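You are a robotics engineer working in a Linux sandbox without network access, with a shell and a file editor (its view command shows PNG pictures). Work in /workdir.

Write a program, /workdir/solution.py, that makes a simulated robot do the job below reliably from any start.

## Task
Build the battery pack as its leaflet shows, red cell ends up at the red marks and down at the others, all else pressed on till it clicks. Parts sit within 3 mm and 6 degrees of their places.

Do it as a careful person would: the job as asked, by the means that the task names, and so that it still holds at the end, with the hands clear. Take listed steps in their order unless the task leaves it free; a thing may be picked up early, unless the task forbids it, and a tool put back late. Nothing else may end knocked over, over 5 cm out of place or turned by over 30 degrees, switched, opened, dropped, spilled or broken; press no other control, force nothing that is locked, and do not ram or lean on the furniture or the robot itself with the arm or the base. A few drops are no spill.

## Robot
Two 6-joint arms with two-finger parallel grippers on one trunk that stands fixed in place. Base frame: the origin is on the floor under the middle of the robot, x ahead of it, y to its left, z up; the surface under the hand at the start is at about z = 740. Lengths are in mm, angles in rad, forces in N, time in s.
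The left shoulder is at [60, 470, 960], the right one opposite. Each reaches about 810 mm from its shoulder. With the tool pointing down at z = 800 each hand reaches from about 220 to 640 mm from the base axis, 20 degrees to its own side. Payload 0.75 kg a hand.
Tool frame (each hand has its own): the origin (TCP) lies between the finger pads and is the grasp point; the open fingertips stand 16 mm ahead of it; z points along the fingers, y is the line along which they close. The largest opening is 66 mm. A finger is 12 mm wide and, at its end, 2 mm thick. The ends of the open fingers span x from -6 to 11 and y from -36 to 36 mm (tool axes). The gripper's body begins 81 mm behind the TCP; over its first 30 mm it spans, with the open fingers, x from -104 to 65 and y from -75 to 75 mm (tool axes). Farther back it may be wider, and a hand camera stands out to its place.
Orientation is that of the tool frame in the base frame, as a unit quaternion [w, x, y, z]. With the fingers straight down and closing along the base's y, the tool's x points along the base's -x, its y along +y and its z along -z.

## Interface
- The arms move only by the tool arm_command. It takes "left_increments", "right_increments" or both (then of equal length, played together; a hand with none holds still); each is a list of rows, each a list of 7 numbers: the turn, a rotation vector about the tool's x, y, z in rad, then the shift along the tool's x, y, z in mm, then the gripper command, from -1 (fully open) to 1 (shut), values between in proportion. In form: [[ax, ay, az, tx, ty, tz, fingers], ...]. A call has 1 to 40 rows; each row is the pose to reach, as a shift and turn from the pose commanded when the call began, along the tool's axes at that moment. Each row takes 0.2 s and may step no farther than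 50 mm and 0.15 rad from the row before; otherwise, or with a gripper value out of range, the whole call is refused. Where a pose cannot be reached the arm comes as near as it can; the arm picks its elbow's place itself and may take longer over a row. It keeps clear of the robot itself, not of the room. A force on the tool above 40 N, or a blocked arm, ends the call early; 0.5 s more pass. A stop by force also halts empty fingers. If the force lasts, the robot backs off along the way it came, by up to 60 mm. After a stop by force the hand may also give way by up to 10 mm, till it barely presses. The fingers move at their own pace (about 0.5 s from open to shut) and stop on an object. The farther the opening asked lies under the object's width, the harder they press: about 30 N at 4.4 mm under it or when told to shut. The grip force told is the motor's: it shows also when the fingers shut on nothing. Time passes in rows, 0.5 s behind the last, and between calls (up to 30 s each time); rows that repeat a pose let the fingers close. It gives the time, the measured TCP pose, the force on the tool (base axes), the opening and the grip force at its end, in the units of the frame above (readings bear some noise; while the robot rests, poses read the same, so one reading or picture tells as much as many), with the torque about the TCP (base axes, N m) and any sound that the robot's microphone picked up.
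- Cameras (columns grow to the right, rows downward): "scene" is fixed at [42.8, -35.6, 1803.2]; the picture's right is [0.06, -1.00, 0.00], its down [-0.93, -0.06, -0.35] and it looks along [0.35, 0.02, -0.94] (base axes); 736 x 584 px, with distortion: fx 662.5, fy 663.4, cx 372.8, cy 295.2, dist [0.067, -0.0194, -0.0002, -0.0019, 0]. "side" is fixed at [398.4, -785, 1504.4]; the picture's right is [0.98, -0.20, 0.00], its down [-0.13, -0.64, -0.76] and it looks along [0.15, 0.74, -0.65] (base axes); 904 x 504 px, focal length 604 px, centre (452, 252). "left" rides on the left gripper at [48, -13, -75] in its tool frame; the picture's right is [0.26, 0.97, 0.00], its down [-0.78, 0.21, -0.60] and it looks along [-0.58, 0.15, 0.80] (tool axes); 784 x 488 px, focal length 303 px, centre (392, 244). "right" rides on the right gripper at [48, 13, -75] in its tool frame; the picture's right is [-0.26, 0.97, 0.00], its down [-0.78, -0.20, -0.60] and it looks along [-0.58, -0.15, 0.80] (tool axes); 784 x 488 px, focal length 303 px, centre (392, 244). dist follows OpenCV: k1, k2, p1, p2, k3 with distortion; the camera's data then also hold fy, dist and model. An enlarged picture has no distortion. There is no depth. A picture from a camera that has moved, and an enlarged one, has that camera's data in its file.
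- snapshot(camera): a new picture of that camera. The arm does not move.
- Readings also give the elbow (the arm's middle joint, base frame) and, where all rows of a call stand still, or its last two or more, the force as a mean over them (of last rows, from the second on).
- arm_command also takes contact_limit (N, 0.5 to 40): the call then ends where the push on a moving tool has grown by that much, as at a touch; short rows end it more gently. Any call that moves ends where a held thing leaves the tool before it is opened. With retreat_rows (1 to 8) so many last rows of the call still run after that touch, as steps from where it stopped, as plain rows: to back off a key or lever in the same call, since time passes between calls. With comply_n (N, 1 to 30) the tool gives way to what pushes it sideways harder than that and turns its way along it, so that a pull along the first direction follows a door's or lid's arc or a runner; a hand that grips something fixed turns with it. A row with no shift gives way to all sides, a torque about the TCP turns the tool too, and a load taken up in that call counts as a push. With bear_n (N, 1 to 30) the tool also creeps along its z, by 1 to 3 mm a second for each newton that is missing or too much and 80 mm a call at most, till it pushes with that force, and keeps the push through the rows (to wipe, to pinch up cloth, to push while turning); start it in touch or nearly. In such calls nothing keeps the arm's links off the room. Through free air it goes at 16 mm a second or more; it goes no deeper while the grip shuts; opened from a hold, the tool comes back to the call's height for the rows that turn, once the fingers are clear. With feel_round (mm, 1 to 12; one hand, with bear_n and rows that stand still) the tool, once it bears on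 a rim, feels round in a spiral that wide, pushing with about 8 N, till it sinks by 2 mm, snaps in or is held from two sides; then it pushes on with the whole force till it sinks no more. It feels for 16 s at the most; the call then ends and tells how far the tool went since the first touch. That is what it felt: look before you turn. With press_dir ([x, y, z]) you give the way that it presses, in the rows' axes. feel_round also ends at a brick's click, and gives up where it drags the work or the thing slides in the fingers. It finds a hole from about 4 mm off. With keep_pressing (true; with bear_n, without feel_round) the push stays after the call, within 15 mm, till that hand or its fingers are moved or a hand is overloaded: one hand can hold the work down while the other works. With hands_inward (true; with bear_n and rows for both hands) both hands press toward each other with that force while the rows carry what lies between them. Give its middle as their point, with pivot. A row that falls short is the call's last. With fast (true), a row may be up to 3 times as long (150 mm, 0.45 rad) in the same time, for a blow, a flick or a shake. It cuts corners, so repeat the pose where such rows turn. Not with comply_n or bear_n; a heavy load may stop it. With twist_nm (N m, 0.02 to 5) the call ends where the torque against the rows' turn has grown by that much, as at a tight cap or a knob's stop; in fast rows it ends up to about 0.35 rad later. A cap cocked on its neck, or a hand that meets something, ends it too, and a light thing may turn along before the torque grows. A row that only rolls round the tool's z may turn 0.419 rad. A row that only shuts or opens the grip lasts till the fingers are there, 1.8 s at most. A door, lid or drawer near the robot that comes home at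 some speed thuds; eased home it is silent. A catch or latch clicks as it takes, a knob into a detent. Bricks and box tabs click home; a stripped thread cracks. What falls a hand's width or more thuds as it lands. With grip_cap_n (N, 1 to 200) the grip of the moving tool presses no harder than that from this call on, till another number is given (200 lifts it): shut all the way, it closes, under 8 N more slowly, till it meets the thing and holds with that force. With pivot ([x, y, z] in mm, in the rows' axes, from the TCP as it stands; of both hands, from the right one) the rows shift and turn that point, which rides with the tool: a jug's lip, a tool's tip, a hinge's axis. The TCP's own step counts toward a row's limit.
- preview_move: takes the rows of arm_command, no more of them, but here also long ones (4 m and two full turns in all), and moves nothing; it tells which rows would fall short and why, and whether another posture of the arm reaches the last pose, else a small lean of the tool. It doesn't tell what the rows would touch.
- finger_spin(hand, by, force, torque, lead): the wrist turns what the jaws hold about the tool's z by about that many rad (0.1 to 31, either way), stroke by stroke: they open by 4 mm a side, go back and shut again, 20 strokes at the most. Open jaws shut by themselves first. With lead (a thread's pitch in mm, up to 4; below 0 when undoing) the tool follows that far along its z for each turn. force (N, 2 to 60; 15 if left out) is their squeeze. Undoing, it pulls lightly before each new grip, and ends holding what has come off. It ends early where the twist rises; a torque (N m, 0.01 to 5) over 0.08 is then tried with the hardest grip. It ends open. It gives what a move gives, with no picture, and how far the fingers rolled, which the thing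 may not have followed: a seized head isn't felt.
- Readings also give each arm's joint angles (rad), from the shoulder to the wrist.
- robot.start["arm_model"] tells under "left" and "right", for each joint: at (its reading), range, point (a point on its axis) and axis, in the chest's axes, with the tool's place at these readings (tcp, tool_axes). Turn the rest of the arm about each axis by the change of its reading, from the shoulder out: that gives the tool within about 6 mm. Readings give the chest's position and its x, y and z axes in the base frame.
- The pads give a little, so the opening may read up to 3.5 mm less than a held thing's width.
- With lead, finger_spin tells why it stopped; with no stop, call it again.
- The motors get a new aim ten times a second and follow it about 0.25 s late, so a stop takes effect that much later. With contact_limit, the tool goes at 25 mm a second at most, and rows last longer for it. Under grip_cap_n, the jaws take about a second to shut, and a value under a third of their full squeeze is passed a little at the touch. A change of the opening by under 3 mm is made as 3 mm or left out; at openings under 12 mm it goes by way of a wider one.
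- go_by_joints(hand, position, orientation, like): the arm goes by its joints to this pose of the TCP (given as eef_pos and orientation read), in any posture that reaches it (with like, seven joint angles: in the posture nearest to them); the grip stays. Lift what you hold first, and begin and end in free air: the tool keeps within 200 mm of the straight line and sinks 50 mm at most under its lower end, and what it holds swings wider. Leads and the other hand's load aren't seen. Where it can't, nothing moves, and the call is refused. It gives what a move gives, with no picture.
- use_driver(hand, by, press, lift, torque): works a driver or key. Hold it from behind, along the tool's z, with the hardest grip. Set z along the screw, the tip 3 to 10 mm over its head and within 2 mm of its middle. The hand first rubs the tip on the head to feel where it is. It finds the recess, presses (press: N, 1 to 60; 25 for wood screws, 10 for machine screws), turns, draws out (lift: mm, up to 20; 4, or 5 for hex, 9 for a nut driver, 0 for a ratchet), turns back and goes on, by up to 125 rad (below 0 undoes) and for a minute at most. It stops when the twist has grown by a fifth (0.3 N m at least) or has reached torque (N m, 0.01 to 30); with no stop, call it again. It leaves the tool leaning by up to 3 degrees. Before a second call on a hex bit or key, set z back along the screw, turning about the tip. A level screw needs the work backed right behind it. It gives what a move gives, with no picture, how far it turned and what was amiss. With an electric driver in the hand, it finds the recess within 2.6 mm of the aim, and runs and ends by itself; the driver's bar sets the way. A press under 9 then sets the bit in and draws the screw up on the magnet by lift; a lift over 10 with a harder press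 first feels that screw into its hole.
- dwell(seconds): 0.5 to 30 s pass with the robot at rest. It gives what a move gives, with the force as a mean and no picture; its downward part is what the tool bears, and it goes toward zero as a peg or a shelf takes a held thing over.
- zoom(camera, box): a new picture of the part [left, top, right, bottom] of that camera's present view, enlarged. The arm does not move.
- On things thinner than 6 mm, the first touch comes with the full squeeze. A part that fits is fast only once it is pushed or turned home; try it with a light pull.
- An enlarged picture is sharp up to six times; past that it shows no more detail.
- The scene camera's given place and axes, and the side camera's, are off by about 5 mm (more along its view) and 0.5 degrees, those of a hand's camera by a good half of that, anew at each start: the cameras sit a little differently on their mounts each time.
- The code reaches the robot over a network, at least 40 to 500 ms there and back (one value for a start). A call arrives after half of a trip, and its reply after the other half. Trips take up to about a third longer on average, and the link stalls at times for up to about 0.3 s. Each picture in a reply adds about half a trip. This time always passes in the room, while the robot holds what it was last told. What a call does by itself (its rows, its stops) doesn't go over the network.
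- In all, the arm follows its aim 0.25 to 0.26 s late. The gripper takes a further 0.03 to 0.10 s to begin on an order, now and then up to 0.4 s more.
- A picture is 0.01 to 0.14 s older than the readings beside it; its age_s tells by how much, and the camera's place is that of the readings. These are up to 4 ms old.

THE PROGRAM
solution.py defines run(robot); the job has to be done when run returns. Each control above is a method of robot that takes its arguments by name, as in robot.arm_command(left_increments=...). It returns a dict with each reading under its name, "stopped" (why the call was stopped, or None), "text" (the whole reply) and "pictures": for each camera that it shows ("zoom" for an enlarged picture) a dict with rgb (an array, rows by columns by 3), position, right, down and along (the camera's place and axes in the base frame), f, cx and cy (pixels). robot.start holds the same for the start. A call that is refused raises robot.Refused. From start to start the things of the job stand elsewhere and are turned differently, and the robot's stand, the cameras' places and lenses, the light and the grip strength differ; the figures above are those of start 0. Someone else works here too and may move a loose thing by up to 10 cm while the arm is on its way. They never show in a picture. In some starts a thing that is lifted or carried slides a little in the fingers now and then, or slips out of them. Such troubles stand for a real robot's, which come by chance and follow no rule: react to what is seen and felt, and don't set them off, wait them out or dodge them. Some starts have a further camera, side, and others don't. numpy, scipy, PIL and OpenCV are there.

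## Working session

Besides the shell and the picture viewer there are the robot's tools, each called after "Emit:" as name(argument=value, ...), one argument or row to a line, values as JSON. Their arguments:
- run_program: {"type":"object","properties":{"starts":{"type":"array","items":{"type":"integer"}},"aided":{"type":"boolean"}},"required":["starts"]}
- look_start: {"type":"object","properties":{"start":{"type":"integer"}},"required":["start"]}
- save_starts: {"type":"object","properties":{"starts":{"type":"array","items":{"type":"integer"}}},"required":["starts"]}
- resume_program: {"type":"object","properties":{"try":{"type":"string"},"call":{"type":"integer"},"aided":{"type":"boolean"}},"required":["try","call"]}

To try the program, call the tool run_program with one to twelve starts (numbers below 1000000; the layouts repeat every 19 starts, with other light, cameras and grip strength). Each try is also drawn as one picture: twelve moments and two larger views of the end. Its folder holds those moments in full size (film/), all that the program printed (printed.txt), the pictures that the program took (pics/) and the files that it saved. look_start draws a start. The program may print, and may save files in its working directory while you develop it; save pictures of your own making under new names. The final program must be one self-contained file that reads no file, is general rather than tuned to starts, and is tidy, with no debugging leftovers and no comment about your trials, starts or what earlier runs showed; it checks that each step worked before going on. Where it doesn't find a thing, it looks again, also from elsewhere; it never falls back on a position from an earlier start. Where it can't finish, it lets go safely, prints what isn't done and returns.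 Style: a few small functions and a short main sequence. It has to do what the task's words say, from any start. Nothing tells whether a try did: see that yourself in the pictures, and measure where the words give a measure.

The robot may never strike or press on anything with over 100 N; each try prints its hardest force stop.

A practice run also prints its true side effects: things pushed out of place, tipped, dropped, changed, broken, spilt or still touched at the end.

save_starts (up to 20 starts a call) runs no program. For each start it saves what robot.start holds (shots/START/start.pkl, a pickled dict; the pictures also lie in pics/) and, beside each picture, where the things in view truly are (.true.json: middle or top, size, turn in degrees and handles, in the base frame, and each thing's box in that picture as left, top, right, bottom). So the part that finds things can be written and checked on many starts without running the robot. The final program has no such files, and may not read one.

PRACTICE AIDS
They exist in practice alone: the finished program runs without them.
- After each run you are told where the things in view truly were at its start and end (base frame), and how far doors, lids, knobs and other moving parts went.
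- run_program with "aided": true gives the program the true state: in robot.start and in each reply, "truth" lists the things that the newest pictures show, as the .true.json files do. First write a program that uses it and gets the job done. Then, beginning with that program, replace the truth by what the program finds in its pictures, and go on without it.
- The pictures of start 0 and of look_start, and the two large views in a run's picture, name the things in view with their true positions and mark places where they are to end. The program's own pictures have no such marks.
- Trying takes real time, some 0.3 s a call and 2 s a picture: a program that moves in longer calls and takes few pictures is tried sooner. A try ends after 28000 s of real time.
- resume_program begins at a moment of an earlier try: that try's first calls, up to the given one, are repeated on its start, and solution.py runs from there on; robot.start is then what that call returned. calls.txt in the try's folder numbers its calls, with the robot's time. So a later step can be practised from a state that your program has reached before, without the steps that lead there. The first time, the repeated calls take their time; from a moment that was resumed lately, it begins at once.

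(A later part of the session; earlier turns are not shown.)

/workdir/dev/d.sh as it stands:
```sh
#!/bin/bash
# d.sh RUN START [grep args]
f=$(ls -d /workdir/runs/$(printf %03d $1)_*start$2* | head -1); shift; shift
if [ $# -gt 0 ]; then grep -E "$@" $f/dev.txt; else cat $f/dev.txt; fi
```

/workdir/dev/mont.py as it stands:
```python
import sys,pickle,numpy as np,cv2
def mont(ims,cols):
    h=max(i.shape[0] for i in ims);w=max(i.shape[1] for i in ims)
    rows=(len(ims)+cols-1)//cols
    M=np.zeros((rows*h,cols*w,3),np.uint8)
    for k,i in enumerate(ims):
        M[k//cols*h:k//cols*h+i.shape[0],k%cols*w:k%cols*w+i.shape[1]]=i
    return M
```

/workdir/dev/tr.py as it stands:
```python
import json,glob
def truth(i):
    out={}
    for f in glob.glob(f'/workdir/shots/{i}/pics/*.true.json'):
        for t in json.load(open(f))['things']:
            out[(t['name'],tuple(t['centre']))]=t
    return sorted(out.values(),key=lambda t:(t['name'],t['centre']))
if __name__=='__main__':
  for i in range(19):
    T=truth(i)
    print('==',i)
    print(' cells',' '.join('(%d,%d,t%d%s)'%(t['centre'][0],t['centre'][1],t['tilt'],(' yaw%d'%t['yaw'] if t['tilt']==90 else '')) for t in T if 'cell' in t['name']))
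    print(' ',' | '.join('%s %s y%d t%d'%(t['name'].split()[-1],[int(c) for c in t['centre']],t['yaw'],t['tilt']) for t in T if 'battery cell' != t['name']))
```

```bash
cd /workdir/dev && bash d.sh 35 119 | tail -70; cat t3.py; cat st1.py; cat o.py
```

```text
690 841s TAKEN fuse right final 5.3 w 19.0 17.8 lean23 head45 camup tiltY-0 [387.  -1. 756.] -> lean68 head-1 camdn tiltY-0 [503. -49. 833.] tip [-0.   1.1  7. ]
697 852s   sight q0.71 part [ 0.6  0.2  1.4  1.2 -0.1 -0.1] pack [-0.2  0.2 -0.9 -1.1  0.8 -0.6] [707, 706]
700 857s    lower 3 [-1.2  0.7 -2.2] [  0.6   0.  -18.2] [-5.2, -7.3, 3.7]
702 857s   sight q0.72 part [ 0.2 -0.7  0.5  0.3 -0.2 -0. ] pack [ 0.  -0.2  0.   0.1 -0.2  0.1] [712, 711]
715 871s    lower 13 [-1.2  0.7 -2.8] [ 0.1  0.5 -7.6] [-4.7, -6.8, 5.1]
717 871s   sight q0.73 part [-0.2 -0.7  0.4  0.  -0.   0. ] pack [-0.1  0.  -0.1 -0.1 -0.6 -0.2] [727, 726]
739 893s    heard  snap
740 894s    press 23 F 24.0 miss [-1.5  0.5 -3. ] [ 0.2 -0.8  0.6]
746 899s   sight q0.70 part [ 2.2 -4.5  0.7  0.1  0.8  1. ] pack [0.  0.1 0.1 0.4 0.8 0.5] [756, 755]
754 908s   sight q0.79 part [ 1.1 -4.1  0.3  0.  -0.9  0.6] pack [-0.  -0.1  0.   0.6 -0.3  0.4] [764, 760, 763]
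754 908s   inspect [4.  1.2 0.3] [ 0.5 -0.2  0.2]
754 908s BUILT 12 fuse
759 919s   locate terminal block q0.90 [ 314.1 -106.2  766.6] moved [-0.6  0.2 -0.2  0.3 -0.1  1.4] [769]
764 924s    lower 4 [ 0.7 -0.7 -0. ] [  1.4   3.2 -26.2] [-4.0, -4.7, 2.3]
772 931s    lower 7 [ 0.7 -0.1  0.1] [-0.1  0.3 -0.4] [-1.4, -2.7, 2.8]
776 937s TAKEN terminal block right final 7.1 w 30.0 29.0 lean15 head-144 camup tiltY0 [ 314. -106.  759.] -> lean15 head88 camup tiltY-0 [502. -83. 833.] tip [ 1.3 -0.   5.6]
783 945s   sight q0.65 part [ 1.2  1.1  0.4 -0.5 -1.  -1.2] pack [-0.1 -0.   0.3  1.   0.2  0.3] [793, 792]
786 951s    lower 3 [ 0.  -0.   0.2] [ -0.    0.1 -19.4] [2.7, 1.0, 2.5]
788 951s   sight q0.67 part [-0.   0.  -0.2 -0.4 -0.3 -0.4] pack [ 0.   0.  -0.1 -0.2 -0.1 -0. ] [798, 797]
796 961s    lower 8 [-0.   0.4  0.3] [-0.4 -0.9 -7.1] [5.6, 4.7, 3.1]
798 961s   sight q0.66 part [-0.8 -0.4  0.   0.5 -0.   0.2] pack [ 0.   0.2 -0.   0.1  0.7 -0. ] [808, 807]
806 971s    heard  snap
807 972s    press 9 F 19.4 miss [0.9 0.6 0.2] [ 0.5  0.2 -0.2]
813 978s   sight q0.78 part [-1.  -0.7 -0.1 -0.3 -0.3  0.8] pack [-0.  -0.2  0.   0.  -0.3  0.7] [823, 822]
813 978s   inspect [-0.5  1.  -0.2] [-0.1  0.1  0.1]
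813 978s BUILT 13 terminal block
818 989s   locate gauge q0.60 [304.5 166.  763. ] moved [92.3 -1.  -0.8 -0.8 14.6 -2. ] [828]
821 1000s   locate gauge q0.53 [308.6 175.  759.4] moved [-103.3   13.5   16.4    4.1    9.    -3.6] [831]
824 1011s   locate gauge q0.45 [307.9 183.8 746.9] moved [  7.6 -51.    0.9  -0.7   8.8 -12.5] [834]
827 1022s   locate gauge q0.56 [310.1 189.7 744.3] moved [ 0.9 -1.6  0.8  2.2  5.8 -2.6] [837]
827 1022s take SETBACK the gauge is not seen clearly
827 1022s fit SETBACK the gauge is not seen clearly
846 1033s STOCK holder [ -0.    0.  -91.5] [503.2 -82.3 751. ] li[ 583 -208  775] ga[305 151 765] bu[ 637 -346  747] bu[394 -80 758]
849 1050s   locate gauge q0.53 [305.1 155.  762.9] moved [ 2.9  0.6 -0.3 -0.3  3.6 -2.1] [859]
854 1064s    lower 4 [-0.2 -0.1 -0.1] [  1.6  -2.2 -29.3] [-3.5, 5.3, 2.4]
865 1073s    lower 10 [0.9 1.5 0.4] [ 0.3  0.6 -1.4] [-4.7, 7.4, 12.4]
869 1084s take SETBACK the gauge is not in the fingers
869 1084s fit SETBACK the gauge is not in the fingers
889 1090s STOCK holder [  0.    0.  -91.5] [503.2 -82.3 751. ] li[ 583 -208  774] ga[306 151 765] bu[ 637 -346  747] bu[395 -80 758]
892 1105s   locate gauge q0.54 [307.  161.3 768.7] moved [-0.8  1.3 -0.6  1.4  9.8  3.7] [902]
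895 1116s   locate gauge q0.55 [306.9 161.6 769.7] moved [-0.6  0.7  0.1 -0.1  0.3  1. ] [905]
900 1131s    lower 4 [ 0.2  0.4 -0.1] [ -0.2  -0.  -28.4] [0.7, -0.4, 3.0]
908 1137s    lower 7 [-0.1 -0.3 -0.1] [ 1.7 -0.7  0.6] [-1.7, 1.9, 2.9]
910 1141s take SETBACK the gauge is not in the fingers
910 1141s fit SETBACK the gauge is not in the fingers
932 1150s STOCK holder [ -0.    0.  -91.5] [503.2 -82.3 751. ] li[ 583 -208  774] ga[306 151 765] bu[ 637 -346  747] bu[395 -80 758]
936 1168s   locate gauge q0.50 [303.7 153.9 763.4] moved [ 2.1  2.3  0.1 -1.9  2.5 -1.7] [946]
941 1182s    lower 4 [-0.4  0.4  1.1] [ -0.3   0.3 -27.1] [-1.0, -2.4, 3.9]
942 1182s take SETBACK the gauge is gone
942 1182s fit SETBACK the gauge is gone
965 1192s STOCK holder [  0.    0.  -91.5] [503.2 -82.3 751. ] li[ 583 -208  774] ga[306 151 765] bu[ 637 -346  747] bu[395 -80 758]
968 1209s   locate gauge q0.55 [304.3 154.6 762.1] moved [ 2.1 -4.3 -0.3 -1.3  3.1 -3. ] [978]
973 1223s    lower 4 [-0.8  0.9  0.3] [  0.4   1.6 -27.5] [-1.4, -5.2, 4.0]
974 1223s take SETBACK the gauge is gone
974 1223s fit SETBACK the gauge is gone
997 1233s STOCK holder [ -0.    0.  -91.5] [503.2 -82.3 751. ] li[ 583 -208  774] ga[306 151 765] bu[ 637 -346  747] bu[395 -80 758]
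1000 1249s   locate gauge q0.49 [303.5 153.  764.1] moved [ 3.4  1.6  0.1 -2.2  1.6 -0.9] [1010]
1005 1264s    lower 4 [-0.1  0.2  0.8] [ -0.    2.9 -26.1] [-0.9, -3.3, 4.6]
1006 1264s take SETBACK the gauge is gone
1006 1264s fit SETBACK the gauge is gone
1029 1273s STOCK holder [  0.    0.  -91.5] [503.2 -82.3 751. ] li[ 583 -208  774] ga[306 151 765] bu[ 637 -346  747] bu[395 -80 758]
1033 1292s   locate gauge q0.55 [304.3 154.5 762.2] moved [ 2.1 -4.  -0.3 -1.3  3.  -2.8] [1043]
1038 1306s    lower 4 [-0.3  0.4  1. ] [  0.9   1.5 -25.2] [-3.3, -7.1, 5.0]
1039 1306s take SETBACK the gauge is gone
1039 1306s fit SETBACK the gauge is gone
1062 1317s STOCK holder [ -0.    0.  -91.5] [503.2 -82.3 751. ] li[ 583 -208  774] ga[306 151 765] bu[ 637 -346  747] bu[395 -80 758]
1066 1334s   locate gauge q0.56 [304.4 154.4 762.3] moved [ 2.  -4.1 -0.3 -1.3  2.9 -2.7] [1076]
1071 1349s    lower 4 [-0.4  0.7  0.7] [  0.    0.5 -27.2] [-3.3, -6.9, 4.3]
1072 1349s take SETBACK the gauge is gone
1072 1349s fit SETBACK the gauge is gone
from sv import *
from tr import truth
from st1 import pano
def check(name,p,lay,corr=np.eye(4),full=True):
    t=time.time();S=Survey(p,corr);things=[];line=name;sc={}
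    ex=S.examine
    def spy(*a):
        r=ex(*a);sc[r[1].tobytes()]=r[0];return r
    S.examine=spy
    for kind,n in((HOLDER,1),(LID,1),(BOARD,1),(CELL,10),(BLOCK,1),(FUSE,1),(GAUGE,1),(BUTTON,2)):
        f=S.find(kind,n+(kind is not HOLDER),things);things+=f[:n];s=[sc[x.T.tobytes()] for x in f]
        line+=' %s%s %.2f%s'%(kind.name[:2],'' if len(f)>=n else 'MISSING',min(s[:n] or [0]),'(%.2f)'%s[n] if len(s)>n else '')
    T=truth(lay);b=[t for t in T if 'board' in t['name']][0]['centre'];d=things[0].T[:3,3]-(514,b[1]+190,751)
    for t in T:
        c=[x for x in things if x.kind.name.split()[-1]==t['name'].split()[-1]]
        if not c: continue
        x=min(c,key=lambda x:norm(x.middle()-d-t['centre']));e=x.middle()-d-t['centre'];tilt=np.degrees(np.arccos(x.T[2,2].clip(-1,1)))
        yaw=np.degrees(np.arctan2(x.T[1,0],x.T[0,0]))
        if norm(e)>12 or abs(tilt-t['tilt'])>10 or (t['tilt']==0 and x.kind is not CELL and abs((yaw-t['yaw']+10)%(360/len(x.kind.turns))-10)>5): line+=' | %s %.0f t%d'%(t['name'].split()[-1],norm(e),tilt)
    print(line[:220],flush=True)
for a in sys.argv[1:]:
    if ':' in a:
        run,s=map(int,a.split(':'));n=min(int(f.split('state')[1][:-4]) for f in glob.glob(rdir(run,s)+'/state*.pkl'));check(a,pano(run,s,n)[0],s%19)
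    else: check(a,stitch(tiles(int(a))),int(a)%19)
from lib import *
def pano(run,s,n):
    d=rdir(run,s);S=pickle.load(open(d+'/state%d.pkl'%n,'rb'));L=pickle.load(open(d+'/log.pkl','rb'));Zs=zooms(d);ms=[]
    for l in L[::-1]:
        if l[0]>n: continue
        if l[1]!='zoom' or l[2]['camera']!='scene': break
        ms.append(l[4])
    tiles=[]
    for m in ms[::-1]:
        p=json.load(open(Zs[m][:-4]+'.json'));p['rgb']=cv2.imread(Zs[m])[:,:,::-1].copy();tiles.append(p)
    return stitch(tiles),S
if __name__=='__main__':
    p,S=pano(*map(int,sys.argv[1:4]));sv=Survey(p,S['correction']);sv.view.screen=NOTHING
    th=[Thing(KINDS[k],T) for k,T in S['loose']]
    im=draw(sv.view,[(t.kind.shape,t.T) for t in th]);cv2.imwrite('/workdir/v/a.png',im);print(im.shape)
import sys,cv2,glob,pickle
sys.path.insert(0,'/workdir/dev')
from mont import mont
d=sorted(glob.glob('/workdir/runs/%03d_*'%int(sys.argv[1].split(':')[0])+('start%s*'%sys.argv[1].split(':')[1] if ':' in sys.argv[1] else '')))[0]
cols=int(sys.argv[2]);sc=float(sys.argv[3]);ims=[]
L=pickle.load(open(d+'/log.pkl','rb'));files=sorted(glob.glob(d+'/pics/*_zoom.png'),key=lambda f:int(f.split('/')[-1].split('_')[0]));Z=dict(zip([l[4] for l in L if l[1]=='zoom'][::-1],files[::-1]))
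for n in sys.argv[4:]:
    f=(n[-1]!='r' and glob.glob(d+'/o%03d.jpg'%int(n))) or [Z[int(n.rstrip('r'))]]
    im=cv2.imread(f[0])
    if f[0].endswith('png'): im=(255*(im/255)**.7).astype('uint8');cv2.putText(im,n,(5,18),0,.6,(0,0,255),2)
    ims.append(cv2.resize(im,None,fx=sc,fy=sc,interpolation=cv2.INTER_AREA))
cv2.imwrite('/workdir/v/a.png',mont(ims,cols))
```

```bash
cd /workdir && cat src/a_geom.py src/b_fit.py src/c_parts.py
```

```text
import copy
import functools
import itertools

import cv2
import numpy as np
from scipy.linalg import block_diag
from scipy.optimize import least_squares, lsq_linear
from scipy.spatial import cKDTree
from scipy.spatial.transform import Rotation

# ---------------------------------------------------------------- poses (mm, rad)

X, Y, Z = np.eye(3)
DEG = np.pi / 180
inv, norm = np.linalg.inv, np.linalg.norm


def pose(turn=(0, 0, 0), at=(0, 0, 0)):
    """A 4x4 pose from a rotation vector or matrix and a position."""
    turn = np.asarray(turn, float)
    T = np.eye(4)
    T[:3, :3] = cv2.Rodrigues(turn)[0] if turn.ndim == 1 else turn
    T[:3, 3] = at
    return T


def shift(x=0, y=0, z=0):
    return pose(at=(x, y, z))


def apply(T, points):
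    return np.asarray(points, float) @ T[:3, :3].T + T[:3, 3]


def twist(T):
    """Rotation vector and position of a pose, as six numbers."""
    return np.r_[Rotation.from_matrix(T[:3, :3]).as_rotvec(), T[:3, 3]]


def untwist(v):
    return pose(v[:3], v[3:])


def adjoint(T):
    """The matrix that takes a small twist from the pose's own axes into the outer ones."""
    R = T[:3, :3]
    return np.block([[R, 0 * R], [np.cross(T[:3, 3], R.T).T, R]])


def unit(v):
    return v / (norm(v, axis=-1, keepdims=True) + 1e-12)


# ---------------------------------------------------------------- shapes

class Shape:
    """Convex solids (corners, planes, colour), and short pieces of the edges that a camera may see on them.

    A row of edges holds middle, direction, the two faces' normals, length and whether
    the edge shows on the outline only (0), always (1) or off the outline only (2).
    """

    def __init__(self, edges, solids=()):
        self.edges, self.solids = edges, list(solids)

    def __add__(self, other):
        return Shape(np.vstack([self.edges, other.edges]), self.solids + other.solids)

    def at(self, T):
        edges = self.edges.copy()
        edges[:, :12] = (edges[:, :12].reshape(-1, 3) @ T[:3, :3].T).reshape(-1, 12)
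        edges[:, :3] += T[:3, 3]
        return Shape(edges, [(apply(T, corners), planes @ inv(T), colour) for corners, planes, colour in self.solids])

    def dyed(self, colour):
        return Shape(self.edges, [(corners, planes, colour) for corners, planes, _ in self.solids])

    def corners(self):
        return np.vstack([corners for corners, _, _ in self.solids])


NOTHING = Shape(np.zeros((0, 14)))


def cut(a, b, n1, n2, crisp):
    """Edges from a to b, cut into pieces of about 2.5 mm."""
    length = norm(b - a, axis=1)
    count = np.ceil(length / 2.513).astype(int)
    i = np.repeat(np.arange(len(a)), count)
    t = np.concatenate([(np.arange(n) + .5) / n for n in count])[:, None]
    return np.c_[a[i] + t * (b - a)[i], unit(b - a)[i], n1[i], n2[i], length[i] / count[i], crisp[i]]


def rect(w, d, z, r=0):
    """A rectangle at height z, its corners rounded by r."""
    arc = np.array([0, 30, 60, 90] if r else [0]) * DEG
    return np.array([[sx * (w / 2 - r) + r * np.cos(a + k * np.pi / 2),
                      sy * (d / 2 - r) + r * np.sin(a + k * np.pi / 2), z]
                     for k, (sx, sy) in enumerate([(1, 1), (-1, 1), (-1, -1), (1, -1)]) for a in arc])


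def circle(diameter, z, n=24):
    a = np.arange(n) * 2 * np.pi / n
    return np.c_[diameter / 2 * np.cos(a), diameter / 2 * np.sin(a), np.full(n, z)]


def solid(*rings):
    """The convex solid through these rings, listed from the bottom up."""
    v = np.array(rings)
    nxt = np.roll(v, -1, 1)
    side = unit(np.cross(nxt[1:] - v[:-1], v[1:] - nxt[:-1]))
    cap = np.broadcast_to(Z, v[:1].shape)
    faces = np.concatenate([-cap, side, cap])
    a, b, n1, n2 = (np.concatenate(pair).reshape(-1, 3) for pair in (
        (v, v[:-1]), (nxt, v[1:]), (faces[:-1], side), (faces[1:], np.roll(side, 1, 1))))
    normals = np.vstack([side.reshape(-1, 3), -Z, Z])
    corners = v.reshape(-1, 3)
    planes = np.c_[normals, -(corners @ normals.T).max(0)]
    return Shape(cut(a, b, n1, n2, (n1 * n2).sum(1) < .75), [(corners, planes, None)])


def box(w, d, z0, z1, r=0, creased=True):
    """A block with edges rounded by r; if creased, these show inside its outline too."""
    if not r:
        return solid(rect(w, d, z0), rect(w, d, z1))
    steps = [(r * (1 - np.sin(a)), r * (1 - np.cos(a))) for a in np.array([10, 45, 90]) * DEG]
    heights = [(i, z0 + h) for i, h in steps] + [(i, z1 - h) for i, h in steps[::-1]]
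    creases = box(w - .58 * r, d - .58 * r, z0 + .29 * r, z1 - .29 * r).edges
    creases[:, 13] = 2
    return solid(*[rect(w - 2 * i, d - 2 * i, z, r - i) for i, z in heights]) + (Shape(creases) if creased else NOTHING)


def rod(*levels, n=24):
    """A round solid from (diameter, height) pairs."""
    return solid(*[circle(diameter, z, n) for diameter, z in levels])


def mark(ring):
    """The outline of a hole or a print on a face that looks up."""
    up = np.broadcast_to(Z, ring.shape)
    return Shape(cut(ring, np.roll(ring, -1, 0), up, up, np.ones(len(ring))))


def row(shape, *places):
    return sum((shape.at(shift(*place)) for place in places), NOTHING)


def hidden(points, eye, solids, grow=-.15):
    """Which points have one of the solids between them and the eye."""
    out = np.zeros(len(points), bool)
    for _, planes, _ in solids:
        here = points @ planes[:, :3].T + planes[:, 3] - grow
        slope = planes[:, :3] @ eye + planes[:, 3] - grow - here
        t = -here / np.where(abs(slope) < 1e-9, 1e-9, slope)
        out |= np.where(slope < 0, t, 0).max(1).clip(0) < np.where(slope >= 0, t, 1).min(1).clip(None, 1)
    return out


# ---------------------------------------------------------------- fitting shapes to pictures

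class View:
    """A picture, its camera's pose, and what may stand in the way. Back takes a held part to where it was at the time."""

    back = np.eye(4)

    def __init__(self, picture, T=None, screen=NOTHING):
        self.rgb, self.f = picture["rgb"], picture["f"]
        self.centre = np.array([picture["cx"], picture["cy"]]) - .5
        self.size = np.array(self.rgb.shape[1::-1])
        self.T = camera_pose(picture) if T is None else T
        self.screen = screen

    def tone(self):
        return cv2.GaussianBlur(np.log(self.rgb.astype(np.float32) + 25), (0, 0), 1.0)

    def around(self, point, radius):
        """The part of the view within so many millimetres of a point."""
        uv, r = self.project(point), radius * self.scale(point)
        low = (uv - r).clip(0, self.size - 16).astype(int)
        high = (uv + r).clip(low + 16, self.size).astype(int)
        cx, cy = self.centre + .5 - low
        return View(dict(rgb=self.rgb[low[1]:high[1], low[0]:high[0]], f=self.f, cx=cx, cy=cy), self.T, self.screen)

    def project(self, points):
        local = apply(inv(self.T), points)
        return local[..., :2] / local[..., 2:].clip(1) * self.f + self.centre

    def cast(self, uv, height):
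        """Where the rays through these pixels meet a level plane."""
        uv = np.asarray(uv, float)
        rays = np.concatenate([(uv - self.centre) / self.f, np.ones_like(uv[..., :1])], -1) @ self.T[:3, :3].T
        return self.T[:3, 3] + rays * (height - self.T[2, 3]) / rays[..., 2:]

    def scale(self, point):
        """Pixels per millimetre at a point."""
        return self.f / max(apply(inv(self.T), point)[2], 1)

    def paint(self, shape):
        """For each pixel, the number of the shape's solid that it shows, or -1."""
        canvas = np.full(self.size[::-1], -1, np.int16)
        for i in np.argsort([corners[:, 2].max() for corners, _, _ in shape.solids]):
            hull = cv2.convexHull(self.project(shape.solids[i][0]).clip(-9999, 9999).astype(np.float32))
            cv2.fillConvexPoly(canvas, hull.round().astype(np.int32), int(i))
        return canvas

    def edges(self, shape, T, screen=NOTHING):
        """The edge pieces in sight: point on the shape, pixel, normal, length in pixels."""
        e, eye = shape.edges, apply(inv(T), self.T[:3, 3])
        sight = unit(eye - e[:, :3])
        a, b = (sight * e[:, 6:9]).sum(1), (sight * e[:, 9:12]).sum(1)
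        e = e[((a * b < 0) & (e[:, 13] < 2)) | ((e[:, 13] > 0) & (np.minimum(a, b) > .1 * e[:, 13]))]
        uv = self.project(apply(T, e[:, :3]))
        along = self.project(apply(T, e[:, :3] + e[:, 3:6] * e[:, 12:13])) - uv
        keep = ((uv > 3) & (uv < self.size - 4)).all(1)
        keep[keep] = ~hidden(e[keep, :3], eye, shape.solids)
        keep[keep] = ~hidden(apply(T, e[keep, :3]), self.T[:3, 3], self.screen.solids + screen.solids, .1)
        return e[keep, :3], uv[keep], unit(along[keep]) @ [[0, 1], [-1, 0]], norm(along[keep], axis=1)

    def nearest_edge(self, uv, normal, length, reach):
        """How far along each normal the likeliest edge lies, and how clear it is (0 to 1)."""
        steps = np.arange(-np.ceil(reach) - 2, np.ceil(reach) + 3)
        across = uv[:, None] + steps[:, None] * normal[:, None]
        along = (normal @ [[0, -1], [1, 0]] * length[:, None])[:, None]
        profile = sum(cv2.remap(self.tone, (across + k * along).astype(np.float32), None, cv2.INTER_LINEAR,
                                borderMode=cv2.BORDER_REPLICATE) for k in np.linspace(-.4, .4, 5)) / 5
        slope = norm(profile[:, 2:] - profile[:, :-2], axis=2)
        before, peak, after = slope[:, :-2], slope[:, 1:-1], slope[:, 2:]
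        clear = peak ** 2 / (peak ** 2 + .1 ** 2) * (peak >= np.maximum(before, after))
        offset = steps[2:-2] + ((before - after) / np.minimum(before - 2 * peak + after, -1e-6) / 2).clip(-1, 1)
        best = (clear * peak ** .25 * np.exp(-(offset / reach) ** 2)).argmax(1)
        rows = np.arange(len(uv))
        return offset[rows, best], clear[rows, best]

    def edge_maps(self, shrink):
        """How clearly an edge with each of eight normals shows, in a picture so much smaller."""
        tone = cv2.resize(self.tone, None, fx=1 / shrink, fy=1 / shrink, interpolation=cv2.INTER_AREA)
        gx, gy = (cv2.Sobel(tone, cv2.CV_32F, i, 1 - i) / 4 for i in (1, 0))
        xx, xy, yy = ((a * b).sum(2) for a, b in ((gx, gx), (gx, gy), (gy, gy)))
        maps = [((xx - yy) * np.cos(2 * a) + 2 * xy * np.sin(2 * a) - .4 * (xx + yy)).clip(0) / (xx + yy + .02)
                for a in np.arange(8) * np.pi / 8]
        return [cv2.GaussianBlur(m.astype(np.float32), (0, 0), 1.0) for m in maps]


def camera_pose(picture):
    axes = np.c_[picture["right"], picture["down"], picture["along"]]
    return pose(Rotation.from_matrix(axes).as_matrix(), picture["position"])


def spread(turn, slide, axes=np.eye(3)):
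    """Information matrix for a pose known to so many degrees and millimetres about and along these axes."""
    A = np.kron(np.eye(2), axes)
    return A @ np.diag(1 / np.r_[np.ones(3) * turn * DEG, np.ones(3) * slide] ** 2) @ A.T


def own_axes(info, T):
    A = np.kron(np.eye(2), T[:3, :3])
    return A.T @ info @ A


class Match:
    """The edge pieces of a shape, paired with the edges that a view shows within some millimetres of them."""

    def __init__(self, view, shape, T, reach, screen=NOTHING):
        self.view, (self.points, uv, self.normal, self.length) = view, view.edges(shape, T, screen)
        if len(uv):
            self.scale = view.scale(apply(T, self.points.mean(0)))
            self.reach = max(reach * self.scale, 2.5)
            offset, self.clear = view.nearest_edge(uv, self.normal, self.length, self.reach)
            self.target = (uv * self.normal).sum(1) + offset

    def weigh(self, T):
        """What the pairs tell of a pose: information, pull, length of edges met and of all edges."""
        if len(self.points) < 6:
            return np.zeros((6, 6)), np.zeros(6), 0, 1e-6
        local, normal, sigma = inv(self.view.T) @ T, self.normal, .4 + .1 * self.scale
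        p = apply(local, self.points)
        miss = self.target - (self.view.project(apply(T, self.points)) * normal).sum(1)
        grad = np.c_[normal, -(normal * p[:, :2]).sum(1) / p[:, 2]] * self.view.f / p[:, 2:] @ local[:3, :3]
        J, met = np.c_[np.cross(self.points, grad), grad], self.clear * self.length / self.scale
        w = met / 5 / sigma ** 2 / (1 + (miss / (.4 * self.reach)) ** 2) ** 2
        return J.T @ (J * w[:, None]), J.T @ (miss * w), met @ np.exp(-(miss / (2 * sigma)) ** 2), self.length.sum() / self.scale


def refine(views, shape, T, prior, info, reaches=(2.5, 1.6, 1, .6, .4)):
    """Pull a shape's pose onto the edges in the views. Gives pose, share of edges found, information."""
    info = own_axes(info, prior)
    for reach in reaches:
        matches = [Match(view, shape, T, reach) for view in views]
        for _ in range(3):
            seen, pull, met, total = map(sum, zip(*(match.weigh(T) for match in matches)))
            T = T @ untwist(np.linalg.solve(seen + info, pull - info @ twist(inv(prior) @ T)))
    return T, met / max(total, 40), seen


def best_fit(fits, habit=0):
    """The fit that finds most of its edges; the first one is favoured by habit."""
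    return max(enumerate(fits), key=lambda item: item[1][1] + habit * (item[0] == 0))[1]


def line_up(views, pair, priors):
    """Fit two things to views from several places; all cameras but the first may be a little off.

    Priors hold a pose and an information matrix for each thing. Gives the share of the second
    thing's edges that at least two of the views show.
    """
    def placed(i, k):
        return views[k].back @ pair[i].T if i else pair[i].T

    free = pair + views[1:]
    priors = priors + [(view.T, spread(.35, 1.5)) for view in views[1:]]
    infos, slots = [own_axes(info, T) for T, info in priors], np.eye(6 * len(free)).reshape(len(free), 6, -1)
    for reach in (3, 2.2, 1.6, 1, .6, .4):
        matches = {(i, k): Match(view, thing.kind.shape, placed(i, k), reach, pair[1 - i].kind.shape.at(placed(1 - i, k)))
                   for i, thing in enumerate(pair) for k, view in enumerate(views)}
        for _ in range(3):
            known, shares = block_diag(*infos), []
            pulls = -known @ np.concatenate([twist(inv(T) @ item.T) for item, (T, _) in zip(free, priors)])
            for (i, k), match in matches.items():
                seen, pull, met, total = match.weigh(placed(i, k))
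                A = slots[i] - (k > 0) * adjoint(inv(placed(i, k)) @ views[k].T) @ slots[k + 1]
                known, pulls = known + A.T @ seen @ A, pulls + A.T @ pull
                shares += [(met + 10) / (total + 20)] * i
            for item, step in zip(free, np.linalg.solve(known, pulls).reshape(-1, 6)):
                item.T = item.T @ untwist(step)
    return sorted(shares)[-2]


def sweep(views, shape, guesses, radius, count, axes=(X, Y)):
    """Slide guessed poses along two axes by up to radius. Gives the few that suit all the views best."""
    middle = apply(guesses[0], shape.edges[:, :3].mean(0))
    steps = np.linspace(-radius, radius, 2 * int(min(radius * 1.5, 80)) + 1)
    offsets = np.dstack(np.meshgrid(steps, steps)) @ np.array(axes)
    scores = np.zeros((len(guesses), len(steps), len(steps)), np.float32)
    for view in views:
        shrink = max(view.scale(middle) / 2, 1)
        moves = ((view.project(middle + offsets) - view.project(middle)) / shrink).clip(-200, 200)
        r = int(abs(moves).max()) + 1
        maps = [np.pad(m, r + 1) for m in view.edge_maps(shrink)]
        for total, T in zip(scores, guesses):
            _, uv, normal, length = view.edges(shape, T)
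            kinds = np.round(np.arctan2(normal[:, 1], normal[:, 0]) * 8 / np.pi).astype(int) % 8
            weights, score = length / (length.sum() + 20 * view.scale(middle)), np.zeros((2 * r + 1,) * 2, np.float32)
            for (u, v), kind, w in zip(np.round((uv + .5) / shrink + .5).astype(int), kinds, np.float32(weights)):
                score += w * maps[kind][v:v + 2 * r + 1, u:u + 2 * r + 1]
            total += cv2.remap(score, np.float32(moves + r), None, cv2.INTER_LINEAR)
    tops = np.argwhere(scores >= [cv2.dilate(total, np.ones((5, 5))) for total in scores])
    return [pose(at=offsets[i, j]) @ guesses[k] for k, i, j in tops[np.argsort(-scores[tuple(tops.T)])[:count]]]
# ---------------------------------------------------------------- the parts

TABLE, MAT = 740, 751
TIP = np.array([3.6, 0, 16])  # middle of the fingertips' edge, in the tool frame
UPRIGHT, ON_HEAD = np.eye(4), pose(X * np.pi)
ON_X, ON_Y = pose(Y * np.pi / 2), pose(X * np.pi / 2)


class Kind:
    """A kind of part: its shape, how it can lie, the turns that leave it alike, and how it can be held.

    A pinch is a point between two faces, their normal and their distance.
    Gates are the heights over its seat where its way narrows, leeway how far off it may meet them,
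    drop how high over the seat it may be let go, and stand how high the tray holds it. Crown is where a finger may
    push on it, from the middle of its top.
    """

    def __init__(self, name, shape, colour, rests, turns=1, pinches=(), gates=(), leeway=1, drop=0, stand=0, crown=(0, 0, 0)):
        self.name, self.shape, self.colour, self.rests = name, shape, colour, rests
        self.gates, self.leeway, self.drop, self.stand, self.crown = gates, leeway, drop, stand, crown
        self.small = turns == 2
        self.stable = [rest for rest in rests if abs(rest[2, 2]) < .5 or not self.small]
        self.corners = shape.corners()
        self.middle = (self.corners.min(0) + self.corners.max(0)) / 2
        self.size, self.core = np.ptp(self.corners, axis=0), .6 * self.corners + .4 * self.middle
        self.turns = np.array([pose(Z * 2 * np.pi * k / turns) for k in range(turns)])
        grips = []
        for (point, axis, width), pitch, side, depth in itertools.product(
                pinches, np.arange(0, 360, 7.5) * DEG, (1, -1), (5, 2.5, 0, -2)):
            ahead = pose(axis * pitch)[:3, :3] @ np.roll(axis, 1)
            R = np.c_[np.cross(side * axis, ahead), side * axis, ahead]
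            grips.append((pose(R, point + depth * ahead - R @ TIP), width, depth))
        self.grips, self.widths, self.depths = (np.array([grip[i] for grip in grips]) for i in range(3))
        self.merits = self.depths / 10

    def held_by(self, grips, widths, merits):
        """The same kind with other grips."""
        kind = copy.copy(self)
        kind.grips, kind.widths, kind.merits = np.array(grips), np.array(widths), np.array(merits)
        return kind

    def askew(self, T):
        """The same kind with all grips that catch a part lying at T, also those that meet it off square.

        These are safer where they reach beyond the part's middle, as it may else be squeezed out past the fingertips.
        """
        top, sets = apply(T, self.corners)[:, 2].max(), []
        pivots = np.array([pose(at=TIP - depth * Z) for depth in self.depths])
        for a, b in itertools.product(np.arange(-30, 31, 10) * DEG, repeat=2):
            grips, off = self.grips @ pivots @ pose((a, 0, b)) @ inv(pivots), np.hypot(a, b)
            up = T[2] @ grips
            upper_tip = up @ np.r_[TIP, 1] + abs(up[:, 1]) * self.widths / 2
            keep = (up[:, 2] < -.2) & (abs(up[:, 1]) < .4) & (upper_tip < top - 2) & (off < 37 * DEG)
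            grips, beyond = grips[keep], grips[keep]
            beyond[:, :3, 3] += 7 * (grips[:, :3, 2] - up[keep, 2:3] * T[2, :3])
            sets += [(option, self.widths[keep] + 2 * round(6 * off), self.merits[keep] - risk * off)
                     for option, risk in [(grips, 4)] + [(beyond, 2.5)] * bool(off)]
        return self.held_by(*map(np.concatenate, zip(*sets)))

    def squared(self, grip):
        """A grip as it is once the fingers have shut: square on the faces, with the part midway between them."""
        axes = (self.turns[:, None] @ self.grips)[..., :3, 1].reshape(-1, 3)
        axis, tip = axes[(axes @ grip[:3, 1]).argmax()], apply(grip, TIP)
        return pose(np.cross(grip[:3, 1], axis), tip + axis * ((self.middle - tip) @ axis)) @ pose(at=-tip) @ grip

    def nearest_turn(self, T, like):
        """Of the poses that look the same as T, the one nearest to another."""
        poses = T @ self.turns
        return poses[(poses[:, :3, :3] * like[:3, :3]).sum((1, 2)).argmax()]

    def lying(self, turn, x, y, ground):
        """The pose with this turn that has its middle over (x, y) and rests on the ground."""
        middle = apply(turn, self.middle)
        return shift(x - middle[0], y - middle[1], ground - apply(turn, self.corners)[:, 2].min()) @ turn


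def plug(name, colour, body, pins, prints=NOTHING, drop=0):
    """A small block with pins under it."""
    (w, d, h), lead = np.ptp(body.corners(), axis=0).round(1), -pins.corners()[:, 2].min()
    pinches = [(Z * h / 2, X, w), (Z * h / 2, Y, d), (Z * (h - lead) / 2, Z, h + lead)]
    return Kind(name, body.dyed(colour) + pins + prints, colour, (ON_X, ON_Y, UPRIGHT, ON_HEAD), 2, pinches, [lead], .6, drop)


def blades(apart, width):
    blade = solid(rect(.5, .55 * width, -8), rect(1.2, width, -6), rect(1.2, width, 0))
    return row(blade, (apart / 2,), (-apart / 2,))


def socket(x, colour, apart, width):
    mouths = row(mark(rect(3.65, width + 2.3, 12.1)), (apart / 2,), (-apart / 2,))
    return (box(21.1, 21.1, 1.6, 12.1).dyed(colour) + mouths).at(shift(x))


POSTS = (-57, 10), (57, -4)
HOLES = [(21 * i, y) for i in range(-2, 3) for y in (-10.5, 10.5)]
HOLDER = Kind("holder", box(130, 54, 0, 44.7, 3).dyed("black") + row(mark(circle(20.2, 44.7)), *HOLES)
              + row(mark(rect(8.85, 5.2, 44.9)), *[(21 * i, -23.2) for i in range(-2, 3)])
              + mark(rect(88.5, 23, 27.2)).at(shift(z=21.8) @ ON_Y)
              + row(rod((7.75, 44.7), (7.75, 70)) + rod((3.75, 70), (3.75, 74.8), (1.5, 76.2), n=12), *POSTS),
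              "black", [UPRIGHT], 1, [(Z * 34, Y, 54)])
CELL = Kind("cell", rod((17, -32.5), (18.4, -31.8), (18.4, 22.6)).dyed("green") + mark(circle(14.2, 32.5)).at(ON_HEAD)
            + rod((18.5, 22.6), (18.5, 31.8), (16.9, 32.6)).dyed("red") + mark(circle(7.4, 32.7, 12)),
            "green", [UPRIGHT, ON_HEAD, ON_Y], 24, [(Z * z, X, 18.4) for z in (-22, 0, 22)], [40], drop=22)
BOARD = Kind("board", box(122.2, 43.8, 0, 1.6) + row(mark(circle(4.9, 1.6, 12)), *POSTS)
             + socket(-34, "yellow", 8.9, 5.2) + socket(0, "black", 12, 8) + socket(34, "white", 8, 4.2),
             "yellow", [UPRIGHT], 1, [(Z * 10.5, Y, 21)], [6.2], .8, stand=10)
FUSE = plug("fuse", "yellow", box(19, 10.2, 0, 13, 1), blades(8.9, 5.2))
BLOCK = plug("terminal block", "black", box(26, 30, 0, 21, 1), blades(12, 8), row(mark(rect(2, 22.4, 21)), (-8,), (0,), (8,)))
GAUGE = plug("gauge", "white", box(16, 24, 0, 20, 1), blades(8, 4.2),
             row(mark(rect(7.2, 3.2, 20)), *[(0, y) for y in (-7.5, -2.5, 2.5, 7.5)]))
BUTTON = plug("button", "black", box(14, 22, 0, 10, 1.25, False),
              solid(rect(3.8, 9.8, -7), rect(6, 12, -5.9), rect(6, 12, 0)).dyed("black"), drop=2)
ROUND_WINDOWS = (row(box(130, 10.6, 0, 56.4), (0, 21.8), (0, -21.8)) + box(50.5, 33, 0, 56.4).at(shift(-39.75))
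                 + box(10.3, 33, 0, 56.4).at(shift(19.65)) + box(21.8, 33, 0, 56.4).at(shift(54.1)))
LID = Kind("lid", Shape(box(130, 54.2, 0, 56.4).edges, ROUND_WINDOWS.solids).dyed("yellow")
           + row(box(79.2, 4.7, 56.4, 60.2), (0, 22.4), (0, -22.4))
           + mark(rect(29, 33, 56.4)) + row(mark(rect(18.4, 27.4, 56.4)), (34,)) + row(mark(rect(6.4, 13.4, 56.4)), (54,), (-54,))
           + row(mark(rect(60.4, 2.9, 27.2)).at(ON_Y), *[(0, 0, z) for z in (11.5, 16.5, 21.5)]),
           "yellow", [UPRIGHT], 1, [(Z * 46, Y, 54)], [30, 5.5, 1], .8, crown=(-26, 0, -3.8))
LID.merits += ((LID.grips @ [48, 0, -75, 1])[:, 2] - 130).clip(None, 0) / 20  # the hand's camera has to see into the windows
PARTS = LID, BOARD, CELL, BLOCK, FUSE, GAUGE, BUTTON
```

```bash
cd /workdir/dev && OMP_NUM_THREADS=1 timeout 300 python o.py 35:119 3 0.6 828 859 946 828r 859r 946r; ls ../runs/035_start119/ | grep -v '^o[0-9]' | head -50
```

```text
calls.txt
dev.txt
film
film.png
log.pkl
pics
printed.txt
sight133.pkl
sight138.pkl
sight153.pkl
sight182.pkl
sight187.pkl
sight201.pkl
sight230.pkl
sight236.pkl
sight251.pkl
sight279.pkl
sight286.pkl
sight306.pkl
sight338.pkl
sight342.pkl
sight354.pkl
sight389.pkl
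sight393.pkl
sight404.pkl
sight436.pkl
sight442.pkl
sight457.pkl
sight485.pkl
sight492.pkl
sight506.pkl
sight538.pkl
sight544.pkl
sight561.pkl
sight592.pkl
sight598.pkl
sight614.pkl
sight646.pkl
sight653.pkl
sight663.pkl
sight678.pkl
sight707.pkl
sight712.pkl
sight727.pkl
sight756.pkl
sight764.pkl
sight793.pkl
sight798.pkl
sight808.pkl
sight823.pkl
```

View /workdir/v/a.png

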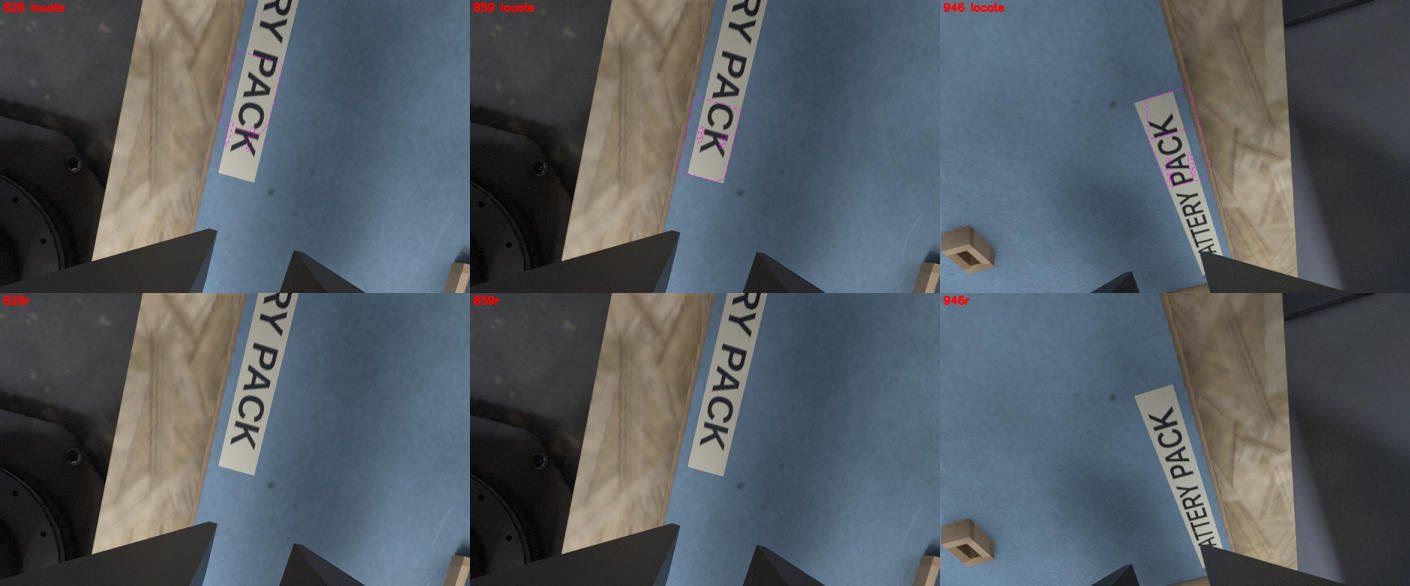

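```bash
cd /workdir/dev && ls ../runs/035_start119/state*; OMP_NUM_THREADS=1 timeout 500 python t3.py 35:119; bash d.sh 35 119 STOCK; cat ../runs/035_start119/sink.txt | head -60
```

```text
../runs/035_start119/state100.pkl
../runs/035_start119/state1029.pkl
../runs/035_start119/state1062.pkl
../runs/035_start119/state121.pkl
../runs/035_start119/state171.pkl
../runs/035_start119/state219.pkl
../runs/035_start119/state269.pkl
../runs/035_start119/state324.pkl
../runs/035_start119/state373.pkl
../runs/035_start119/state422.pkl
../runs/035_start119/state471.pkl
../runs/035_start119/state518.pkl
../runs/035_start119/state574.pkl
../runs/035_start119/state625.pkl
../runs/035_start119/state690.pkl
../runs/035_start119/state776.pkl
../runs/035_start119/state846.pkl
../runs/035_start119/state889.pkl
../runs/035_start119/state932.pkl
../runs/035_start119/state965.pkl
../runs/035_start119/state997.pkl
35:119 ho 1.49 li 1.42 bo 1.52 ce 1.05 te 1.44 fu 1.68 ga 0.91(0.85) bu 1.47 | gauge 326 t179
100 99s STOCK holder [ -0.   -0.  -90.6] [503.  -84.3 751. ] li[ 583 -208  775] bo[ 456 -273  764] ce[389  52 784] ce[451  73 784] ce[547  81 784] ce[488 129 784] ce[488 177 784] ce[529 162 784] ce[548  35 783] ce[548 223 784] ce[488 223 784] ce[547 128 784] te[ 314 -106  765] fu[386  -2 756] ga[305 151 765] bu[ 637 -346  747] bu[394 -80 758]
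846 1033s STOCK holder [ -0.    0.  -91.5] [503.2 -82.3 751. ] li[ 583 -208  775] ga[305 151 765] bu[ 637 -346  747] bu[394 -80 758]
889 1090s STOCK holder [  0.    0.  -91.5] [503.2 -82.3 751. ] li[ 583 -208  774] ga[306 151 765] bu[ 637 -346  747] bu[395 -80 758]
932 1150s STOCK holder [ -0.    0.  -91.5] [503.2 -82.3 751. ] li[ 583 -208  774] ga[306 151 765] bu[ 637 -346  747] bu[395 -80 758]
965 1192s STOCK holder [  0.    0.  -91.5] [503.2 -82.3 751. ] li[ 583 -208  774] ga[306 151 765] bu[ 637 -346  747] bu[395 -80 758]
997 1233s STOCK holder [ -0.    0.  -91.5] [503.2 -82.3 751. ] li[ 583 -208  774] ga[306 151 765] bu[ 637 -346  747] bu[395 -80 758]
1029 1273s STOCK holder [  0.    0.  -91.5] [503.2 -82.3 751. ] li[ 583 -208  774] ga[306 151 765] bu[ 637 -346  747] bu[395 -80 758]
1062 1317s STOCK holder [ -0.    0.  -91.5] [503.2 -82.3 751. ] li[ 583 -208  774] ga[306 151 765] bu[ 637 -346  747] bu[395 -80 758]
107 [ 0.8 -0.3 -0. ] [  1.3   1.9 -74.5] drop 20.0 R F [1.0, 0.9, 2.8] 
108 [ 0.1 -0.3  0. ] [  0.2   0.9 -54.8] drop 18.3 R F [1.8, 1.9, 3.1] 
109 [0.1 0.  0. ] [ -0.3   0.9 -33.8] drop 5.8 R F [1.0, 1.5, 3.2] 
111 [-0.6  2.5  0.5] [ -1.9  -0.1 -27.9] drop 9.3 R F [-1.1, -1.3, 2.4] 
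112 [-1.   1.1 -0.3] [  2.3  -0.8 -17.8] drop 5.9 R F [-0.1, -0.6, 2.8] 
113 [-0.9  0.7  0.4] [  0.6   0.4 -11.7] drop 3.9  F [-2.5, -2.0, 2.7] 
114 [-0.8  0.5  0.6] [ 0.2  0.9 -7.4] drop 2.5  F [-2.9, -2.2, 3.0] 
115 [-0.8  0.6  0.7] [-0.1  0.8 -5.3] drop 2.0  F [1.1, 1.9, 2.0] 
116 [-1.3  0.6  0.4] [ 0.2 -0.9 -3.6] drop 2.0  F [-2.4, -2.7, 2.4] 
117 [-1.6  0.6  0.7] [-0.6 -0.7 -1.8] drop 1.9  F [-2.5, -3.3, 2.8] 
131 [ 1.6 -2.6  0.6] [  4.2   4.3 -77.2] drop 12.4 R F [0.4, 1.1, 3.3] 
132 [ 1.1 -0.6 -0.1] [ -0.6   0.4 -64.8] drop 8.3 R F [1.2, 1.2, 2.7] 
133 [ 0.9 -0.5  0.2] [  0.9   0.8 -54.1] drop 4.1  F [2.1, 1.7, 2.0] 
136 [ 0.5 -0.6  0. ] [  0.8   0.6 -48.4] drop 2.8  F [-3.0, -4.3, 1.0] 
137 [ 0.6 -0.8 -0.1] [  1.5   1.2 -44.7] drop 2.0  F [-1.9, -1.8, 2.2] 
138 [ 0.5 -0.5  0. ] [ -0.2   0.4 -41.9] drop 2.0  F [2.2, 2.1, 2.6] 
139 [0. 0. 0.] [  0.    0.  -39.3] drop 2.0  F [0.3, 0.4, 2.4] 
140 [0. 0. 0.] [  0.    0.  -37.2] drop 20.0  F [0.4, 1.6, 3.2] 
141 [0. 0. 0.] [  0.    0.  -17.8] drop 11.9  F [0.3, 1.5, 2.4] 
142 [0. 0. 0.] [ 0.   0.  -6.9] drop 4.6  F [0.5, 1.0, 2.4] 
143 [0. 0. 0.] [ 0.   0.  -2.6] drop 2.0  F [0.3, 1.0, 3.4] 
144 [0. 0. 0.] [ 0.   0.  -0.6] drop 0.8  F [2.6, 4.6, 6.3] 
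157 [ 0.9 -0.2  0.1] [ -0.2   3.2 -74.3] drop 20.0 R F [1.7, 1.5, 1.7] 
158 [ 0.1 -0.1  0.3] [  0.3   0.1 -54.3] drop 18.1 R F [1.0, 2.1, 3.1] 
159 [ 0.1 -0.3  0.1] [  0.3  -0.7 -36.3] drop 8.4 R F [2.1, 1.4, 3.5] 
161 [ 0.2  0.  -0.5] [  1.8   0.  -23.6] drop 7.9 R F [1.7, 1.9, 3.8] 
162 [-0.1  0.  -0.1] [  0.7  -0.9 -15.1] drop 5.0  F [0.8, 0.9, 4.0] 
163 [-0.2  0.2  0.1] [ 0.4  0.7 -9.2] drop 3.1  F [-4.9, -5.3, 2.6] 
164 [0.1 0.  0.2] [ 0.9  1.6 -3.9] drop 0.0  F [0.2, 0.9, 2.3] 
165 [-0.2  0.  -0. ] [ 0.7  0.4 -4.1] drop 2.0  F [-1.2, -1.8, 1.9] 
166 [-0.3  0.2  0.1] [ 0.3  0.2 -3.9] drop 2.0  F [-2.5, -2.5, 2.6] 
167 [-0.3  0.1  0.1] [ 0.3 -0.  -1.8] drop 2.0  F [-6.2, -7.8, 3.2] 
180 [ 0.7 -1.5 -0. ] [  2.4   3.6 -81.3] drop 13.8 R F [2.5, 1.8, 2.7] 
181 [-0.5 -0.   0.2] [ -0.5  -0.1 -70.8] drop 10.3 R F [-1.3, -1.8, 2.2] 
182 [ 0.1 -0.1 -0.1] [  1.7  -0.3 -58.5] drop 6.2 R F [1.3, 1.9, 2.1] 
185 [ 0.6 -0.1 -0.6] [  0.2   0.4 -51.2] drop 3.7  F [0.8, 1.1, 3.4] 
186 [ 0.4  0.3 -0.4] [ -1.   -0.  -49.5] drop 3.2  F [1.9, 1.3, 3.5] 
187 [ 0.4  0.3 -0.4] [ -0.5   0.2 -46.4] drop 2.1  F [-0.1, 0.3, 2.8] 
188 [ 0.3  0.2 -0.3] [ -1.   -0.2 -44.2] drop 2.0  F [-4.0, -2.3, 1.9] 
189 [0. 0. 0.] [  0.    0.  -40.1] drop 2.0  F [-0.7, -0.4, 2.9] 
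190 [0. 0. 0.] [  0.    0.  -39.6] drop 2.0  F [-2.4, -2.4, 3.3] 
191 [0. 0. 0.] [  0.    0.  -38.6] drop 2.0  F [0.1, 1.2, 3.6] 
192 [0. 0. 0.] [  0.    0.  -36.9] drop 16.4  F [2.1, 1.0, 2.7] 
205 [-1.  -0.9  0.2] [  3.6  -0.6 -69.3] drop 20.0 R F [0.7, -0.6, 3.2] 
206 [ 0.3  0.5 -0. ] [ -1.   -0.5 -53.4] drop 17.8 R F [-5.0, 2.5, 1.9] 
207 [-0.1 -0.5 -0. ] [  0.8  -1.1 -33.8] drop 5.8 R F [0.4, -0.1, 3.6] 
209 [0.2 0.4 1.4] [ -1.9  -1.1 -29.8] drop 9.9 R F [-0.1, 0.4, 3.0] 
210 [-0.1  0.2  0.3] [ -0.8  -1.2 -18.6] drop 6.2 R F [1.7, 0.4, 2.9] 
211 [-0.1  0.1 -0.1] [  0.2  -0.5 -13.7] drop 4.6  F [1.8, -0.5, 3.1] 
212 [-0.1  0.1 -0. ] [ 0.2 -0.1 -9.8] drop 3.3  F [1.8, 0.0, 3.6] 
213 [-0.1  0.1 -0. ] [ 0.   0.1 -5.8] drop 2.0  F [0.5, 0.4, 3.3] 
214 [-0.1  0.1 -0. ] [ 0.   0.1 -4.1] drop 2.0  F [0.6, 0.7, 3.1] 
215 [-0.1  0.1 -0. ] [ 0.2  0.1 -1.9] drop 1.9  F [0.9, 0.1, 2.5] 
228 [-0.9 -0.3  0.8] [  2.6  -1.7 -91.1] drop 17.0 R F [3.0, -3.0, 3.0] 
229 [-0.2  0.1 -0.2] [ -0.2  -0.2 -75.1] drop 11.7 R F [1.1, -0.9, 2.9] 
230 [ 0.1  0.1 -0.4] [ -0.1   0.  -63. ] drop 7.7 R F [1.3, 0.0, 3.9] 
231 [0.1 0.1 0.1] [  0.5   0.7 -54.9] drop 4.9  F [0.8, -0.2, 2.7] 
234 [0.4 0.1 0.1] [  0.5   0.8 -50.2] drop 3.4  F [1.6, -1.7, 1.8] 
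235 [0. 0. 0.] [  1.   -0.7 -45.2] drop 2.0  F [0.2, 0.1, 2.8] 
236 [0.  0.1 0.2] [  0.9  -0.8 -44.9] drop 2.0  F [-9.6, 10.9, 1.4] 
```

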